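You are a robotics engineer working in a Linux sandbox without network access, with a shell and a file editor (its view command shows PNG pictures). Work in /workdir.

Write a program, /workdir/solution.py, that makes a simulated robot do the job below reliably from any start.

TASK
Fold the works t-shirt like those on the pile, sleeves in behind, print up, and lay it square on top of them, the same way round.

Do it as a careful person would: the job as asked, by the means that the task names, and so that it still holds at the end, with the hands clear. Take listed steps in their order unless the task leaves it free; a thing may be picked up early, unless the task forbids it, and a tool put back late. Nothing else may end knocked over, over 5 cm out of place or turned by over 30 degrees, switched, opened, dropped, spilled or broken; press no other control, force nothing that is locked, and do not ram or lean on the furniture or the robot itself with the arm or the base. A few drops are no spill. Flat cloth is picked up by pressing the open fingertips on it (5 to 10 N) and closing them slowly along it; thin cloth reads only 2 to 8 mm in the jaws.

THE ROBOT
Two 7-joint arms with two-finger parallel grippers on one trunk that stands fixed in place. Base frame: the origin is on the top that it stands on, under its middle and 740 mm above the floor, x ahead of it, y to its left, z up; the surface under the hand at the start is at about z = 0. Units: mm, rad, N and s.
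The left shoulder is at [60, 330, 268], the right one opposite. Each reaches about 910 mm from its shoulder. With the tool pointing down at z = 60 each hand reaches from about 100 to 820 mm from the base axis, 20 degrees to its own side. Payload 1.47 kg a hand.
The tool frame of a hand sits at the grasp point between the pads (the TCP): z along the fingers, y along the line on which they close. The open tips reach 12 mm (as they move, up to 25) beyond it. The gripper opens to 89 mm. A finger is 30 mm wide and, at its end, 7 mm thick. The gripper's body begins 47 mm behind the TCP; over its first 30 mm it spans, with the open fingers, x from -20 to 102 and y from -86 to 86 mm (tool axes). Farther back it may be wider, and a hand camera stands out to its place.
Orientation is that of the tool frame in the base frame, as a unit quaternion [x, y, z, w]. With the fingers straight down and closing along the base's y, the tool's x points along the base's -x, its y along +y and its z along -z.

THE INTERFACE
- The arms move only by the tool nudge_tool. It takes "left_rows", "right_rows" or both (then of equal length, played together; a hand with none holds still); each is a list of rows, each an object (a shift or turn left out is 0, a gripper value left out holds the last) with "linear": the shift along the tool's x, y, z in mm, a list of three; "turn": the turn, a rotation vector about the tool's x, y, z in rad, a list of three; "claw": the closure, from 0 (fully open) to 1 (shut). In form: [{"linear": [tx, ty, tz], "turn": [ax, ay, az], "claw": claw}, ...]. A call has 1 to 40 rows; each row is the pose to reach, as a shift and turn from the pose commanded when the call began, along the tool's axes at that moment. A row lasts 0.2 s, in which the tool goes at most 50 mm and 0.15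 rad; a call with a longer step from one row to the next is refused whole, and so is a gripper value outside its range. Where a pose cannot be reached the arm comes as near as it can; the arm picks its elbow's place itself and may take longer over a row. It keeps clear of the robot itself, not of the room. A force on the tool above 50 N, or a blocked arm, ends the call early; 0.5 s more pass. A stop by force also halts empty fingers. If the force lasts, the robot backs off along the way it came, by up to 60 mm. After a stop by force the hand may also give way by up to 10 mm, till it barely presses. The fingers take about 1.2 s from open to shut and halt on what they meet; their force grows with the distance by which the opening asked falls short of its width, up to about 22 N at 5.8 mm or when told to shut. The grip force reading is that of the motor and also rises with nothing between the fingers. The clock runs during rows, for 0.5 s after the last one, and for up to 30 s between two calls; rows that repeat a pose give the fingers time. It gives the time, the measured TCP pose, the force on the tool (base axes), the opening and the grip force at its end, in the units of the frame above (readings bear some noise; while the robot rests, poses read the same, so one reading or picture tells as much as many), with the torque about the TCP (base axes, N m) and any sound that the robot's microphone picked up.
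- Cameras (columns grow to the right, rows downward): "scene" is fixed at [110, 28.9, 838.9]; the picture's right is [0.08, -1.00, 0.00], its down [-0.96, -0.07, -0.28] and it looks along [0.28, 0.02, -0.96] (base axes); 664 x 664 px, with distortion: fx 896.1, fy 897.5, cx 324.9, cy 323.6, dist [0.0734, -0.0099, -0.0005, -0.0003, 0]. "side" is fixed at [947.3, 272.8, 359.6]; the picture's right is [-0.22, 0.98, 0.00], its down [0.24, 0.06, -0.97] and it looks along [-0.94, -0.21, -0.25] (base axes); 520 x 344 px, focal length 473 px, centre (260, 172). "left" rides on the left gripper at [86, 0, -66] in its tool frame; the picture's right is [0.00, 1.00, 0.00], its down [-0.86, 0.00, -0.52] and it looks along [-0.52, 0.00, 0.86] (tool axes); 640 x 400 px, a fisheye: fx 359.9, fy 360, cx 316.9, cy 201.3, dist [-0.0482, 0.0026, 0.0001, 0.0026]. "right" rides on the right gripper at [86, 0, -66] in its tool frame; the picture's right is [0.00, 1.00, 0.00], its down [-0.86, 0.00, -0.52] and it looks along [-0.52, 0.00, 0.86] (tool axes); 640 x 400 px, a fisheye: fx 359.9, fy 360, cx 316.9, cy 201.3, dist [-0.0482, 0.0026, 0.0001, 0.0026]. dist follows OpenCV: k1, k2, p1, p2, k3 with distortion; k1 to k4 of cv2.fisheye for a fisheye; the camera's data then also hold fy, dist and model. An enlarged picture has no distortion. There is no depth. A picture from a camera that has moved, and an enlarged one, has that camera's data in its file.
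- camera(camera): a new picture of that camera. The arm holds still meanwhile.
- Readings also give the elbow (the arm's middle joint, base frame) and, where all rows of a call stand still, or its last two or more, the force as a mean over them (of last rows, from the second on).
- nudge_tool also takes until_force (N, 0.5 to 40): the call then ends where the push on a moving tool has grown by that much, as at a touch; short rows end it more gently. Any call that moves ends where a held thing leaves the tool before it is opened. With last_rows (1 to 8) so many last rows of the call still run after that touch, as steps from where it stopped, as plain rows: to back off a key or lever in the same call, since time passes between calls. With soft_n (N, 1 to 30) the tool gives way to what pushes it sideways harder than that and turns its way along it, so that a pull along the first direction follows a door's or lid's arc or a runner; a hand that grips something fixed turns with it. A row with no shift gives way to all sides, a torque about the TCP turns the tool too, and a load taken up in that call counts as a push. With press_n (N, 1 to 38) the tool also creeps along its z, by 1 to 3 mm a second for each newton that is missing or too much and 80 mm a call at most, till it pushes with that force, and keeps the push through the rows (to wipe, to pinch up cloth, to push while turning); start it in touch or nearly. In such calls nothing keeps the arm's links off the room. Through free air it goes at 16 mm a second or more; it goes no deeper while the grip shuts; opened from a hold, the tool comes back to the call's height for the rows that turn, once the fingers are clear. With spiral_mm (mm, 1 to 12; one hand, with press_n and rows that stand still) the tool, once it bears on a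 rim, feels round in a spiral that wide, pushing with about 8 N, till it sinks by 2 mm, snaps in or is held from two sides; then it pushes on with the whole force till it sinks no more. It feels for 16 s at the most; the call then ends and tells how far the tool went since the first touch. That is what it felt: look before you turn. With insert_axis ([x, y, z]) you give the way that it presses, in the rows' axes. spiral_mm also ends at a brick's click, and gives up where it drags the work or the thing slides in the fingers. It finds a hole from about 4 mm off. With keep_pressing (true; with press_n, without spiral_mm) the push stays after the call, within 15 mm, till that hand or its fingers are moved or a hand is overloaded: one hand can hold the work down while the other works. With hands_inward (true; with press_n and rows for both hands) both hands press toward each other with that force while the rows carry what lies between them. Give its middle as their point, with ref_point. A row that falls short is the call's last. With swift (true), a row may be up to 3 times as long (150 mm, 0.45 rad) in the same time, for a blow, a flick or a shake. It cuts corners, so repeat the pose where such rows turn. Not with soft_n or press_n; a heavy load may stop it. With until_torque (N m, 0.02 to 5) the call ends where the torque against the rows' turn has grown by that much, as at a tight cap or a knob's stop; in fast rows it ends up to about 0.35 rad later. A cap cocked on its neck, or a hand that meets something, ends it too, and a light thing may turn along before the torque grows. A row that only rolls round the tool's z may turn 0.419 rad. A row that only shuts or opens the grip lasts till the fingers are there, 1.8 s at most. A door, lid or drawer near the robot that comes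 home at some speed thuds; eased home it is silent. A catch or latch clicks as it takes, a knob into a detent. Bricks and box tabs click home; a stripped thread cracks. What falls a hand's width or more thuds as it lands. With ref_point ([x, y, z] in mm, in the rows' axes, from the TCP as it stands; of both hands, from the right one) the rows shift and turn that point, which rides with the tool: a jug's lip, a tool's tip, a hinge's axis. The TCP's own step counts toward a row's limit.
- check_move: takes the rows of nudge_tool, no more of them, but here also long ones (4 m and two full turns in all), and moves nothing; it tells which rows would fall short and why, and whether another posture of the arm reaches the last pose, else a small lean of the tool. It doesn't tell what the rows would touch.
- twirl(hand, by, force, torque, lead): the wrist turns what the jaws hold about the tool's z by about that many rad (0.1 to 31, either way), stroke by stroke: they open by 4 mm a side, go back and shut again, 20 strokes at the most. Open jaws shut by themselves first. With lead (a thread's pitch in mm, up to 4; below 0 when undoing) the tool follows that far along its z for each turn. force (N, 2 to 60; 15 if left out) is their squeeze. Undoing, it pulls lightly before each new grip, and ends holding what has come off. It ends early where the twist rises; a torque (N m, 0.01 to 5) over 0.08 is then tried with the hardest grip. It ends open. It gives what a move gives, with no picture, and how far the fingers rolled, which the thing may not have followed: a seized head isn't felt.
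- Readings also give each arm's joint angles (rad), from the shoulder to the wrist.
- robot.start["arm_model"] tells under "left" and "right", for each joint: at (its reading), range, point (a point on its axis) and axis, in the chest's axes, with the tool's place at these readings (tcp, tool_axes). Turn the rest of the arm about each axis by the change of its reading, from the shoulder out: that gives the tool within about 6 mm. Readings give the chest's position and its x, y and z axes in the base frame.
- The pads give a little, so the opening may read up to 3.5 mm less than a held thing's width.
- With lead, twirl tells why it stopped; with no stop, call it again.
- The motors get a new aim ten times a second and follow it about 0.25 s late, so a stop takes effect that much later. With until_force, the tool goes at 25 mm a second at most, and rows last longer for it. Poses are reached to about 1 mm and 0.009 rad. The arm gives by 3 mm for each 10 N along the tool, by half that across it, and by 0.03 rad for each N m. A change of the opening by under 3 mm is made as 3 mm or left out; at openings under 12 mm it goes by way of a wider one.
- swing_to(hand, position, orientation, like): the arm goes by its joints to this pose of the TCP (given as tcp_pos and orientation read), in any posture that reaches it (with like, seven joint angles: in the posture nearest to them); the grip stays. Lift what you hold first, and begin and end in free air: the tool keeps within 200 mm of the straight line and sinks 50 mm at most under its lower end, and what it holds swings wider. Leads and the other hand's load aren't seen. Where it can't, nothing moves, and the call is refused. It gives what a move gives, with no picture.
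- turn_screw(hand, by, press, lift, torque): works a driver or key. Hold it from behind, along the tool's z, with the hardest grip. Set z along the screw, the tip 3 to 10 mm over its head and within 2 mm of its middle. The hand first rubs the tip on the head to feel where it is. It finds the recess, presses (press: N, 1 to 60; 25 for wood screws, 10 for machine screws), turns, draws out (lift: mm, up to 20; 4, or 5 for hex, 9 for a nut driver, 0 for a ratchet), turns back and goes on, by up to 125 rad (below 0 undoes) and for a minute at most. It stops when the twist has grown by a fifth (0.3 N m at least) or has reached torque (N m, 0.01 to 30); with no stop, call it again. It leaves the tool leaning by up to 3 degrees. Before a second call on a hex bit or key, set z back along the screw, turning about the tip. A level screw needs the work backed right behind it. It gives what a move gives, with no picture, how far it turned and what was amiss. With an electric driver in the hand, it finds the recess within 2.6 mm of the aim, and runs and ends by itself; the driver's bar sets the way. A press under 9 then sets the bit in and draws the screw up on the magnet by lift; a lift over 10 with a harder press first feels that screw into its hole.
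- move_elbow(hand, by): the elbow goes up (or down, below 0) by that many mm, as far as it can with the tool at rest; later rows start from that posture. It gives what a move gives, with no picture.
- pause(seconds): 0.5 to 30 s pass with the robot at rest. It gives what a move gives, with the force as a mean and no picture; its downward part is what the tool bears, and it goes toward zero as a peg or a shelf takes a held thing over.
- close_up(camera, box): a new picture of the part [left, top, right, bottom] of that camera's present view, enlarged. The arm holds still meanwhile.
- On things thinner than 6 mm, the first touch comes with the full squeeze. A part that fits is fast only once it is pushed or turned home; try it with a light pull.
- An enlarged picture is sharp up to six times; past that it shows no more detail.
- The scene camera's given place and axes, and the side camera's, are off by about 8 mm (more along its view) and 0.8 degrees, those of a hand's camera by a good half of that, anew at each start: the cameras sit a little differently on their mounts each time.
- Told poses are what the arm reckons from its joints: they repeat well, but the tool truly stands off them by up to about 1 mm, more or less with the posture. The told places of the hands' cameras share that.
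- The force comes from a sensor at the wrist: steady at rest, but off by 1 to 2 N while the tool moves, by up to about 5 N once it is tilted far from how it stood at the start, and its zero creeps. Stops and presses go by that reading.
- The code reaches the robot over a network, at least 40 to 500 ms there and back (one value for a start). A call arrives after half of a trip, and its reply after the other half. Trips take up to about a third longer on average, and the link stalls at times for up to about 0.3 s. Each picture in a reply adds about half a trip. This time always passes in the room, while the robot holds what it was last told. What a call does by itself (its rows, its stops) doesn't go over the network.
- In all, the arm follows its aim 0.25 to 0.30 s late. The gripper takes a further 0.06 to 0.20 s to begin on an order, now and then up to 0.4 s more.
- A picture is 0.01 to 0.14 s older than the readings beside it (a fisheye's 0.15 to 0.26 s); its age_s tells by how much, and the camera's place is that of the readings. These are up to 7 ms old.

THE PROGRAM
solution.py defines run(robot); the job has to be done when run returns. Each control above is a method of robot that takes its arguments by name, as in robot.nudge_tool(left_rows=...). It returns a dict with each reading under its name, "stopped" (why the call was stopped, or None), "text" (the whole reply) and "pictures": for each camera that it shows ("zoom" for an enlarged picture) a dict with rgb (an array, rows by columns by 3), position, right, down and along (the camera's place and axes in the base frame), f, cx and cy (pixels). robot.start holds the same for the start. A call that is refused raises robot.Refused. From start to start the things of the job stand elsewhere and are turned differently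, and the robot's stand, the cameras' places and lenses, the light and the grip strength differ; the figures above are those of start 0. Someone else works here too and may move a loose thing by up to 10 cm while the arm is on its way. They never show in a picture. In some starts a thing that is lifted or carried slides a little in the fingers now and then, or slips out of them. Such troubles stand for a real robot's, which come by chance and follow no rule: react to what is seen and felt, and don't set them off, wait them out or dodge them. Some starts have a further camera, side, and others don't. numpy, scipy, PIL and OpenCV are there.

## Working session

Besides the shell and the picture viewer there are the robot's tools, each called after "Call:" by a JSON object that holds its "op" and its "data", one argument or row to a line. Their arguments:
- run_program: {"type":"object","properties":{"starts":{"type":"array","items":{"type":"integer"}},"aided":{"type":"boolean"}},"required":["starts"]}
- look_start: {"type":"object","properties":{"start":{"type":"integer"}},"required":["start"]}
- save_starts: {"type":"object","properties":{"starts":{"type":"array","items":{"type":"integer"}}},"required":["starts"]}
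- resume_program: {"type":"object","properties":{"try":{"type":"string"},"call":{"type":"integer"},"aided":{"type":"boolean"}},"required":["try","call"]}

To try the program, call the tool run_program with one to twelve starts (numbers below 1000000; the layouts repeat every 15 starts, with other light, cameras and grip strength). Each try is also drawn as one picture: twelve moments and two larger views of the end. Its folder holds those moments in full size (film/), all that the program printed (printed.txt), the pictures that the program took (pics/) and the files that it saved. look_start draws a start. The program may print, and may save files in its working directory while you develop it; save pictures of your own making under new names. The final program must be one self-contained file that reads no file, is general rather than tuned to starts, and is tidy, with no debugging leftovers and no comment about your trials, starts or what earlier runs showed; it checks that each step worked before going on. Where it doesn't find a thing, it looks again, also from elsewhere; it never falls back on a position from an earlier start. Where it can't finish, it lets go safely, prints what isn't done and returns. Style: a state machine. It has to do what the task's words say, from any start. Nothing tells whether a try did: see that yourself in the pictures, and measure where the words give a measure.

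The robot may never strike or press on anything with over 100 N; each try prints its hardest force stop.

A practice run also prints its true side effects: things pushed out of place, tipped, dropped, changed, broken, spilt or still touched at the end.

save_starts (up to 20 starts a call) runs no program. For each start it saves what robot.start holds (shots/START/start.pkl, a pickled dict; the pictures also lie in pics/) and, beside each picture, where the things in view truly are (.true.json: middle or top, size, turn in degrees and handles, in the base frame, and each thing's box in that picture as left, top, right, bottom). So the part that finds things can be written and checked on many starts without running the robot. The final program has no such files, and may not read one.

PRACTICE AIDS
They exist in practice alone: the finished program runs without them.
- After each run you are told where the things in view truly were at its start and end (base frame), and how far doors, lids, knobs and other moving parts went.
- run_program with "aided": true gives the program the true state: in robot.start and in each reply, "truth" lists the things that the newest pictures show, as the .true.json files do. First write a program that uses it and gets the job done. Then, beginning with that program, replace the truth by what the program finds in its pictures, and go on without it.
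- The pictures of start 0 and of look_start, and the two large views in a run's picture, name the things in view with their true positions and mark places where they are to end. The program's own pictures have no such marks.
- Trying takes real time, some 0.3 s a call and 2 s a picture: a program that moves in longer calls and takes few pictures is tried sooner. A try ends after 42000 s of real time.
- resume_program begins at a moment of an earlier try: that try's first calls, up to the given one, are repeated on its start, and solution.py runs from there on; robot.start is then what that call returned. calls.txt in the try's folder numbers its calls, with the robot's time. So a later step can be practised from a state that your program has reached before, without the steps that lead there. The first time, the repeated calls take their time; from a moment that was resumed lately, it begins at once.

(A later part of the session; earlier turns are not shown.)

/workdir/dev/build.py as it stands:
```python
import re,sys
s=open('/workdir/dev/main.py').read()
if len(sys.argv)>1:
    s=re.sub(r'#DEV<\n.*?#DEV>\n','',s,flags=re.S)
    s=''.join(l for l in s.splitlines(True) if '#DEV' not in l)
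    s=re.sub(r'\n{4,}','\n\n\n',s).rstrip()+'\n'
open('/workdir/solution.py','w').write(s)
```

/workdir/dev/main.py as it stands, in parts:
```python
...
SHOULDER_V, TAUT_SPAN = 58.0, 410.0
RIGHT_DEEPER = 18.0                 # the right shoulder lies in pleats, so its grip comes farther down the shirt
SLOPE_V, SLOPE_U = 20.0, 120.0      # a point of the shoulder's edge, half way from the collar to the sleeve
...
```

View /workdir/pics/v.png

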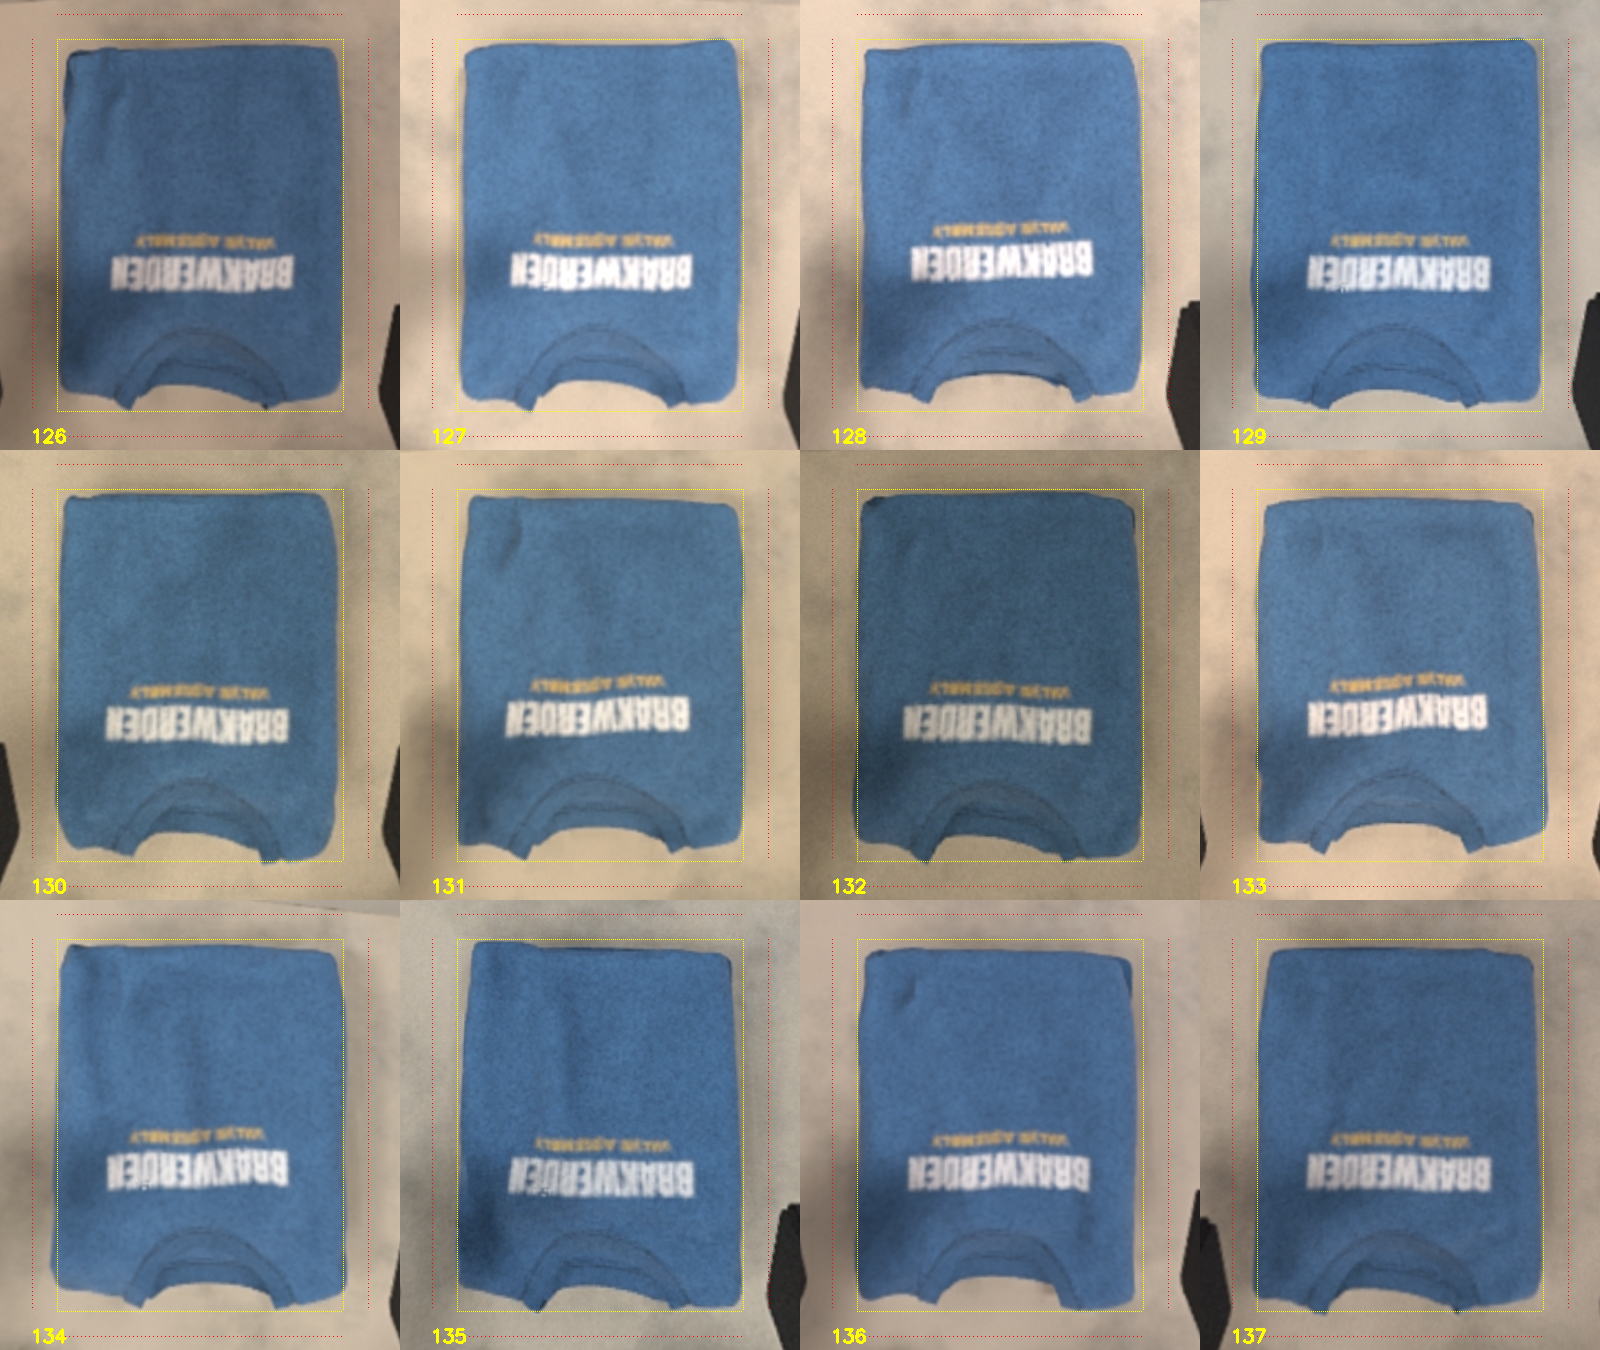

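```bash
cd /workdir; sed -i 's/^RIGHT_DEEPER = 18.0 /RIGHT_DEEPER = 15.0 /' dev/main.py; python3 dev/build.py final; sed -n '1,48p;505,860p' solution.py
```

```text
"""Fold the t-shirt like those on the pile and lay it square on top of them.

The shirt is held up taut by both shoulders, so that it hangs out flat, and is laid down with a reversal that leaves its
lower half underneath. It is then pinched on the line of the left side fold and lifted, so that this side and its sleeve
drop behind, and is laid on the pile with a second reversal that leaves the right side underneath. The right arm does
not reach the pile's place, so the left hand slides the pile in for this and back afterwards.

Lengths are in mm, angles in degrees. A hand's pose is [x, y, z, yaw, lean towards x, lean towards y].
On the shirt, v runs from the top of the collar to the hem and u from its middle to the robot's left.
"""
import re
from contextlib import suppress
from itertools import combinations

import cv2
import numpy as np
from scipy.optimize import least_squares
from scipy.spatial.transform import Rotation

HANDS = ("left", "right")
SIDE = {"left": 1, "right": -1}
SHOULDER = {"left": np.array([60.0, 330, 268]), "right": np.array([60.0, -330, 268])}
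YAW_MIDDLE = {"left": 152.0, "right": -175.0}   # yaw, from the arm's bearing, with the last joint in mid range
FINGERS_DOWN = np.diag([-1.0, 1.0, -1.0])
WIDE_OPEN = 89.0
CLEAR_OF_BASE = 106.0   # from an arm's first axis to its own fingertips
TIP = 24.0              # from the TCP to the tips of the shut fingers
CAMERA_AHEAD = {"left": 180, "right": -180}     # yaw with the camera on the far side of the fingers

SHIRT_LENGTH = 672.0
PRINT_V, PRINT_U = 141.0, 90.0      # the left end of the print's white line
CUFF_TO_MIDDLE = 316.0              # from the left cuff's upper corner to the collar, as the shirt lies
SHOULDER_GRIP = 162.0               # from the collar to each shoulder's grip, as the shirt lies
SHOULDER_V, TAUT_SPAN = 58.0, 410.0
RIGHT_DEEPER = 15.0                 # the right shoulder lies in pleats, so its grip comes farther down the shirt
SLOPE_V, SLOPE_U = 20.0, 120.0      # a point of the shoulder's edge, half way from the collar to the sleeve
FOLDED = np.array([362.0, 286.0])   # length and width of a folded shirt
PILE_TOP, FOLDED_TOP = 39.0, 56.0
TOLERANCE = 25.0

SHOULDER_OPENING, SIDE_OPENING = 50.0, 66.0     # how much cloth a pinch gathers
COLLAR_AT = np.array([225.0, -300.0])           # where the collar is laid in the first fold
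PILE_AT, PILE_TURN = np.array([395.0, 130.0]), -9.0     # where both arms work well over the pile
MOST_SETBACKS, MOST_PUSHES_BACK = 4, 4

RES, FAR, LEFT = 1.5, 690.0, 1050.0             # the top view: mm a cell, and its first cell
GRID = np.stack(np.meshgrid(np.arange(FAR, 40, -RES), np.arange(LEFT, -800, -RES), indexing="ij"), -1)

            return shifted(q, back[:2], back[2])

        self.trail = None
        self.go(*[{hand: drawn_back(self.at(hand), by) for hand in HANDS} for by in (0, 8, 31, 70)], opening=45)

    def let_go(self):
        """Takes the shirt back the way it came, sets it down and lifts the hands clear."""
        if self.trail is not None:
            with suppress(Setback):
                self.go(*self.trail[::-1])
            with suppress(Setback):
                self.release()
        for hand in HANDS:
            with suppress(Setback):
                q = self.at(hand)
                if q[2] < 200:
                    self.go({hand: shifted(q, (40, 0), 200 - q[2])}, opening=WIDE_OPEN)


# ---------------------------------------------------------------- the job

def from_behind(y, x=380):
    """A viewing pose with the camera on the robot's side of the fingers."""
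    return pose((x, y), 450, 0, (-22, 0))


def from_ahead(hand, xy, turn=0, lean=14):
    """A viewing pose with the camera on the far side of the fingers."""
    return pose(xy, 430, turn + CAMERA_AHEAD[hand], lean * way(turn))


ASIDE = {"left": pose((380, 150), 260, 180), "right": pose((400, -450), 260, -180)}     # clear of the half-folded shirt


class Job:
    """Each state is a method that does one step, checks it and returns the next state."""

    def __init__(self, robot):
        self.arms = Arms(robot)
        self.errors = {hand: np.zeros(6) for hand in HANDS}
        self.shirt = None       # the shirt's outline
        self.half = None        # the box of the folded shirt's top face, as it lies after the first fold
        self.slack = None       # by how much each shoulder falls short of lying flat
        self.smoothings = 0
        self.side_v = None      # where each hand takes the line of the side fold
        self.pile = None
        self.home = None        # the pile's own place, while it is away from there
        self.pushes_back = 0
        self.doubted = []       # places at which a close view did not agree with what was found before
        self.setbacks = 0
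        self.undone = ["the shirt is not folded and on the pile"]

    def picture(self, hand):
        return corrected(self.arms.picture(hand), self.errors[hand])

    def find(self, name, hand, box, z, measure):
        """Looks down on a box, and from other places if need be, until measure finds something in the view."""
        for offset in ((45, 0), (70, 90), (70, -90), (-20, 0)):
            self.arms.swing(hand, from_ahead(hand, box.point(*offset), box.turn, 22))
            found = measure(View(self.picture(hand), z))
            if found is not None:
                return found
        raise Setback(f"{name} is not in sight")

    def find_pile(self, beyond_y=-np.inf):
        def measure(view):
            view.cloth[GRID[..., 1] < beyond_y] = 0
            boxes = [Box.around(outline) for outline in outlines(view)]
            boxes = [box for box in boxes if all(abs(box.size - FOLDED) < 35)]
            return min(boxes, key=lambda box: norm(box.centre - self.pile.centre), default=None)

        self.pile = self.find("the pile", "left", self.pile, PILE_TOP - 5, measure)

    def find_stack(self):
        """The box round the pile with the shirt on it, and the box of the print on top (None if that is hidden)."""
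        def measure(view):
            outline = outline_near(self.pile.centre, view)
            return None if outline is None else (outline, lettering(view, outline))

        self.shirt, letters = self.find("the pile", "left", self.pile, FOLDED_TOP, measure)
        stack = Box.around(self.shirt)
        return stack, letters

    def look_closely(self, name, hands, outline, z):
        """The views of hovering hands. Checks that the thing is still in its place, unless it was found there twice."""
        views = {hand: View(self.picture(hand), z) for hand in hands}
        found_twice = any(norm(middle(outline) - place) < 8 for place in self.doubted)
        if not found_twice and any(displaced(views[hand], outline, self.arms.position(hand)[:2]) for hand in hands):
            self.doubted.append(middle(outline))
            raise Setback(f"{name} has been moved")
        return views

    def push_pile(self, goal):
        """Slides the pile sideways into a box, with both open fingertips against its lowest shirt."""
        arms, pile = self.arms, self.pile
        shift, turn = goal.centre - pile.centre, goal.turn - pile.turn
        along, across = Box((0, 0), pile.turn + turn / 2, (0, 0)).local(shift)
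        side = np.sign(across)
        touch = np.clip(-along / abs(across), -0.4, 0.4) * pile.size[1] / 2    # so that the push aims at the middle
        lean = 8 if side > 0 else 0     # keeps the fingers off the shirt on top

        def beside(share, gap=0, z=0):
            box = Box(pile.centre + share * shift, pile.turn + share * turn, pile.size)
            xy = box.point(touch, -side * (pile.size[1] / 2 + 15 + 0.2 * lean + gap))
            return {"left": pose(xy, 14.5 + 0.24 * lean + z, box.turn + 180 - 90 * side, lean * side * box.axes[1])}

        arms.swing("left", beside(0, 40, 150)["left"])
        self.look_closely("the pile", ["left"], pile.outline(), PILE_TOP / 2)
        self.home = self.home or pile
        arms.go(beside(0, 40, 60), beside(0, 25), opening=WIDE_OPEN)
        arms.go(beside(0), beside(0.5), beside(1), speed=110)
        self.pile = goal
        arms.go(beside(1, 30, 10), beside(1, 40, 150))

    # The states, in their order.

    def survey(self):
        """Finds the shirt and the pile, and how the hand cameras sit on their mounts."""
        arms, shots = self.arms, []

        def shoot(hand, q):
            arms.swing(hand, q)
            shots.append((hand, arms.picture(hand)))
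            return shots[-1][1]

        shoot("left", from_behind(480))
        for hand, y in (("right", -50), ("left", 700), ("right", -350), ("left", 250)):
            shoot(hand, from_behind(y))
            found = sorted(outlines(*[View(picture, 15) for _, picture in shots]), key=area)
            if len(found) > 1:
                break
        else:
            raise Setback("the shirt and the pile are not both in sight")
        self.pile = Box.around(found.pop(np.argmin([unlike_pile(outline) for outline in found])))
        shirt = found[-1]
        shoot("right", from_ahead("right", (380, -220)))
        y = furthest(shirt, 50)[1]
        of_shirt = [shoot("left", from_behind(y)), shoot("left", from_ahead("left", (380, y)))]
        shoot("left", from_ahead("left", self.pile.centre, self.pile.turn, 22))
        self.errors = mount_errors(shots)
        self.shirt = outline_near(middle(shirt), *[View(corrected(p, self.errors["left"]), 6) for p in of_shirt])
        if self.shirt is None:
            raise Setback("the shirt is no longer in sight")
        return self.take_shoulders

    def take_shoulders(self):
        """Pinches both shoulders at their edge, beside the sleeves' seams."""
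        arms = self.arms
        edge = shoulder_edges(self.shirt)
        if edge is None:
            raise Setback("the shirt's shoulders do not show")
        turn = bearing(edge["left"] - edge["right"]) - 90

        def grip(hand, depth):
            return pinching(hand, edge[hand] + depth * way(turn), 0, turn + CAMERA_AHEAD[hand])

        arms.hover({hand: grip(hand, 16) for hand in HANDS}, SHOULDER_OPENING)
        grips = {}
        for hand, view in self.look_closely("the shirt", HANDS, self.shirt, 6).items():
            edge[hand] = near_edge(view, edge[hand], turn)
            # As near to the edge as the arm's own base allows.
            least = max(12, round(CLEAR_OF_BASE - norm(edge[hand] - SHOULDER[hand][:2])))
            depth = next((d for d in range(least, 46, 4) if arms.reaches(hand, grip(hand, d - 4))), None)
            if depth is None:
                raise Setback(f"the {hand} hand does not reach its shoulder of the shirt")
            grips[hand] = grip(hand, depth)
        arms.pinch(grips, SHOULDER_OPENING, 7)
        return self.fold_across

    def fold_across(self):
        """Hangs the shirt out, lays its lower half down away from the robot and its upper half back over that."""
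        arms, span, hang = self.arms, TAUT_SPAN - 40, SHIRT_LENGTH - SHOULDER_V
        deeper = np.array([0, RIGHT_DEEPER])
        start = {hand: arms.at(hand) for hand in HANDS}
        aside = (start["left"][1] + start["right"][1]) / 2 - COLLAR_AT[1]

        def spread(v, z, lean=-30, share=0.0):
            """Poses that bring the shirt's line SHOULDER_V to v and z, although the hands hold it deeper down."""
            x, y = COLLAR_AT + (v, share * aside)
            upright = min(z / 280, 1)
            return {hand: holding(hand, (x + d * (1 - upright), y + SIDE[hand] * span / 2), z - d * upright,
                                  CAMERA_AHEAD[hand], (lean, 0))
                    for hand, d in zip(HANDS, deeper)}

        arms.carry({hand: shifted(q, (30, 0), 70) for hand, q in start.items()}, spread(75, 300, share=0.8),
                   spread(65, 540, share=0.5), spread(45, hang + 35, share=0.25), spread(25, hang + 35), speed=230)
        span += arms.tighten(2.7, 80)
        # The higher the print hangs, the deeper the pinches have caught the cloth.
        expected = np.r_[COLLAR_AT + (75, PRINT_U), hang - 29]
        height = print_height(self.picture("left"), expected)
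        if height is not None:
            deeper += np.clip(height - expected[2], -20, 20)
        fold, h = FOLDED[0], FOLDED[0] - 54
        arms.carry(spread(45, hang - 20), spread(fold + 48, h), spread(fold - 17, h - 10), spread(fold - 122, h - 105),
                   spread(SHOULDER_V + 75, 135, -22), spread(SHOULDER_V + 16, 65, -22), speed=190)
        # The last of the way is straight down, or the collar, which hangs ahead of the hands, would be tucked under.
        arms.carry(spread(SHOULDER_V + 16, 14, -22), spread(SHOULDER_V - 15, 12, -22), speed=100)
        arms.release()
        arms.go(ASIDE, opening=WIDE_OPEN)
        return self.measure_half

    def measure_half(self):
        """Checks the first fold and finds, from the print and the folded edge, where the side folds belong."""
        def measure(view):
            outline = outline_near(expected.centre, view)
            letters = None if outline is None else lettering(view, outline)
            return None if letters is None else (outline, letters)

        expected = Box(COLLAR_AT + (FOLDED[0] / 2, 0), 0, FOLDED)
        self.shirt, letters = self.find("the print", "right", expected, 10, measure)
        v, u = (letters.local(self.shirt) + (PRINT_V, 0)).T
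        on_fold = (abs(u) < FOLDED[1] / 2) & (v > PRINT_V + 100)
        if on_fold.sum() < 100:
            raise Setback("the first fold came out far too short")
        skew, length = np.polyfit(u[on_fold], v[on_fold], 1)
        if abs(length - FOLDED[0]) > 2 * TOLERANCE or abs(skew) > 0.25:
            raise Setback("the first fold came out askew or at the wrong length")
        frame = Box(letters.centre, letters.turn - np.degrees(skew) / 2, letters.size)
        self.half = Box(frame.point(length / 2 - PRINT_V, 0), frame.turn, (length, FOLDED[1]))
        v, u = (self.half.local(self.shirt) + (length / 2, 0)).T
        fold = v[abs(u - FOLDED[1] / 2) < 15].max()
        hem = 2 * fold + 25 - SHIRT_LENGTH      # the bend of the fold takes up some of the length
        self.side_v = {"left": max(hem + 8, SHOULDER_V + 4), "right": fold - 26}
        self.slack = {hand: v[abs(u - SIDE[hand] * SLOPE_U) < 4].min() - SLOPE_V for hand in HANDS}
        return self.smooth_shoulders if max(self.slack.values()) > 8 and self.smoothings < 2 else self.fetch_pile

    def smooth_shoulders(self):
        """Strokes the ridge that the landing leaves in the shoulders out towards the robot."""
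        arms, half = self.arms, self.half

        def tips(hand, v):
            xy = half.point(v - half.size[0] / 2, SIDE[hand] * SLOPE_U)
            return holding(hand, xy, 12, half.turn + CAMERA_AHEAD[hand], -22 * half.axes[0])

        start = {hand: tips(hand, SLOPE_V + self.slack[hand]) for hand in HANDS}
        self.smoothings += 1
        arms.hover(start, 12)
        arms.stroke(start, {hand: tips(hand, SLOPE_V + min(self.slack[hand], 0) - 4) for hand in HANDS}, 4)
        arms.go(ASIDE, opening=WIDE_OPEN)
        return self.measure_half

    def fetch_pile(self):
        """Slides the pile in beside the shirt."""
        shirt_y = self.shirt[:, 1].max()
        self.find_pile(shirt_y + 15)
        pile = self.pile
        turn = pile.turn + np.clip(PILE_TURN - pile.turn, -18, 18)
        y = max(PILE_AT[1], shirt_y + 165 + 130 * abs(way(turn)[1]))
        if pile.centre[1] > y + 30:
            sideways = (pile.turn + turn) / 2 - 90
            slant = np.clip(nearest_turn(bearing([PILE_AT[0], y] - pile.centre) - sideways, 0), -20, 20)
            heading = way(sideways + slant)
            goal = Box(pile.centre + heading * (y - pile.centre[1]) / heading[1], turn, pile.size)
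            self.push_pile(goal)
            self.find_pile(shirt_y + 15)
            if norm(self.pile.centre - goal.centre) > 50:
                raise Setback("the pile did not slide along")
        return self.take_side

    def take_side(self):
        """Pinches all layers on the line of the left side fold, at the hem and at the first fold."""
        arms, half = self.arms, self.half
        grips = {hand: pinching(hand, half.point(v - half.size[0] / 2, FOLDED[1] / 2 - 4), 3,
                                half.turn + CAMERA_AHEAD[hand])
                 for hand, v in self.side_v.items()}
        arms.hover(grips, SIDE_OPENING)
        self.look_closely("the shirt", HANDS, self.shirt, 8)
        arms.pinch(grips, SIDE_OPENING, 9)
        return self.lay_on_pile

    def lay_on_pile(self):
        """Lifts the shirt, lays its right side on the pile going right and its middle back over that."""
        arms, half = self.arms, self.half
        target = Box(self.pile.point(-8, 0), self.pile.turn, half.size)
        along = {hand: v - 3 * SIDE[hand] - half.size[0] / 2 for hand, v in self.side_v.items()}
        edge, h, ridge = FOLDED[1] / 2, FOLDED[1] - 18, SIDE_OPENING / 2 - 3

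        def pair(box, u, z, leans, slant=0.0, twist=0.0):
            """Poses over a box. Slant, twist and the left hand's tilt keep the loose shoulder from turning over."""
            tilts = (-20 * np.clip((z - 70) / 100, 0, 1), 0)
            return {hand: holding(hand, box.point(along[hand] - 55 * slant, across), z - 12.5 * slant * SIDE[hand],
                                  box.turn + CAMERA_AHEAD[hand], (tilt, lean) @ box.axes)
                    for hand, across, tilt, lean in zip(HANDS, (u + twist, u), tilts, leans)}

        def over_pile(u, height, right_lean=0, **options):
            return pair(target, u, PILE_TOP + height, (-25, right_lean), **options)

        arms.carry(pair(half, edge, 70, (0, 0)), pair(half, edge + 10, 230, (-20, 0)),
                   pair(half, edge + 60, 420, (-20, 0), slant=0.6), pair(half, edge + 150, 550, (-20, 0), slant=0.8),
                   over_pile(90, 505, slant=1), speed=200)
        arms.carry(over_pile(75, 455, slant=1), over_pile(5, 345, slant=0.6), over_pile(50 - edge, h + 8, slant=0.2),
                   over_pile(-62 - edge, h + 3, twist=27), speed=170)
        arms.carry(over_pile(-edge, h - 3, twist=19), over_pile(92 - edge, h - 80), over_pile(184 - edge, h - 172, -8),
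                   over_pile(edge - ridge, 24, -15), speed=160)
        arms.release()
        arms.go({"left": shifted(arms.at("left"), (40, 40), 70), "right": shifted(arms.at("right"), (0, -60), 90)},
                opening=WIDE_OPEN)
        arms.swing("right", pose((420, -480), 300, -180))
        return self.inspect

    def inspect(self):
        """Checks that the print is on top and that the shirt keeps within the pile's edges."""
        stack, letters = self.find_stack()
        self.undone = []
        if letters is None:
            self.undone.append("the print does not lie flat on top")
        elif abs(self.pile.local(letters.centre)[1]) > TOLERANCE or abs(letters.turn - self.pile.turn) > 10:
            self.undone.append("the shirt does not lie square on the pile")
        if np.any(abs(self.pile.local(stack.outline())) > FOLDED / 2 + TOLERANCE):
            self.undone.append("the shirt sticks out over the pile")
        return self.return_pile

    def return_pile(self):
        """Slides the pile back to its place, and looks whether it has arrived."""
        if self.home and abs(self.home.local(self.pile.centre)[1]) > 15 and self.pushes_back < MOST_PUSHES_BACK:
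            self.pushes_back += 1
            self.push_pile(self.home)
            return self.relocate_pile
        return self.finish

    def relocate_pile(self):
        stack = self.find_stack()[0]
        self.pile = Box(stack.centre, stack.turn, self.pile.size)
        return self.return_pile

    def finish(self):
        if self.home and norm(self.home.centre - self.pile.centre) > 2 * TOLERANCE:
            self.undone.append("the pile is not back in its place")
        print("Not done: " + "; ".join(self.undone) if self.undone else "Done: the shirt lies folded on the pile.")

    def recover(self, state, setback):
        """Lets go safely. Returns the state from which to try again, or the one that tidies up."""
        print(f"In {state.__name__}: {setback}.")
        self.arms.let_go()
        self.setbacks += 1
        folding = state not in (self.measure_half, self.inspect, self.return_pile, self.relocate_pile)
        if folding and self.setbacks < MOST_SETBACKS:
            return self.measure_half if self.half else self.survey
        return self.relocate_pile if self.home and self.setbacks < MOST_SETBACKS + MOST_PUSHES_BACK else self.finish


def run(robot):
    job = Job(robot)
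    state = job.survey
    while state:
        try:
            state = state()
        except Setback as setback:
            state = job.recover(state, setback)
```

```bash
cd /workdir; ls; ls dev; wc -l solution.py
```

```text
dev
pics
runs
shots
solution.py
start0
arm.py
build.py
cal.py
collar.py
dry.sh
e1.py
e2.py
e3.py
e4.py
e5.py
e6.py
e7.py
e8.py
ed.py
edge.py
fake.py
fake2.py
fake3.py
fl.py
hf.py
hg.py
hm.py
hp.py
hq.py
lib.py
ln.py
log.txt
main.py
main12.py
main14.py
main15.py
main18.py
main19.py
main20.py
main22.py
main23.py
main24.py
main32.py
main33.py
main34.py
main36.py
mk.sh
pk.py
pl.py
pleat.py
py
rs.py
see.py
shape.py
steps.py
vw.py
853 solution.py
```

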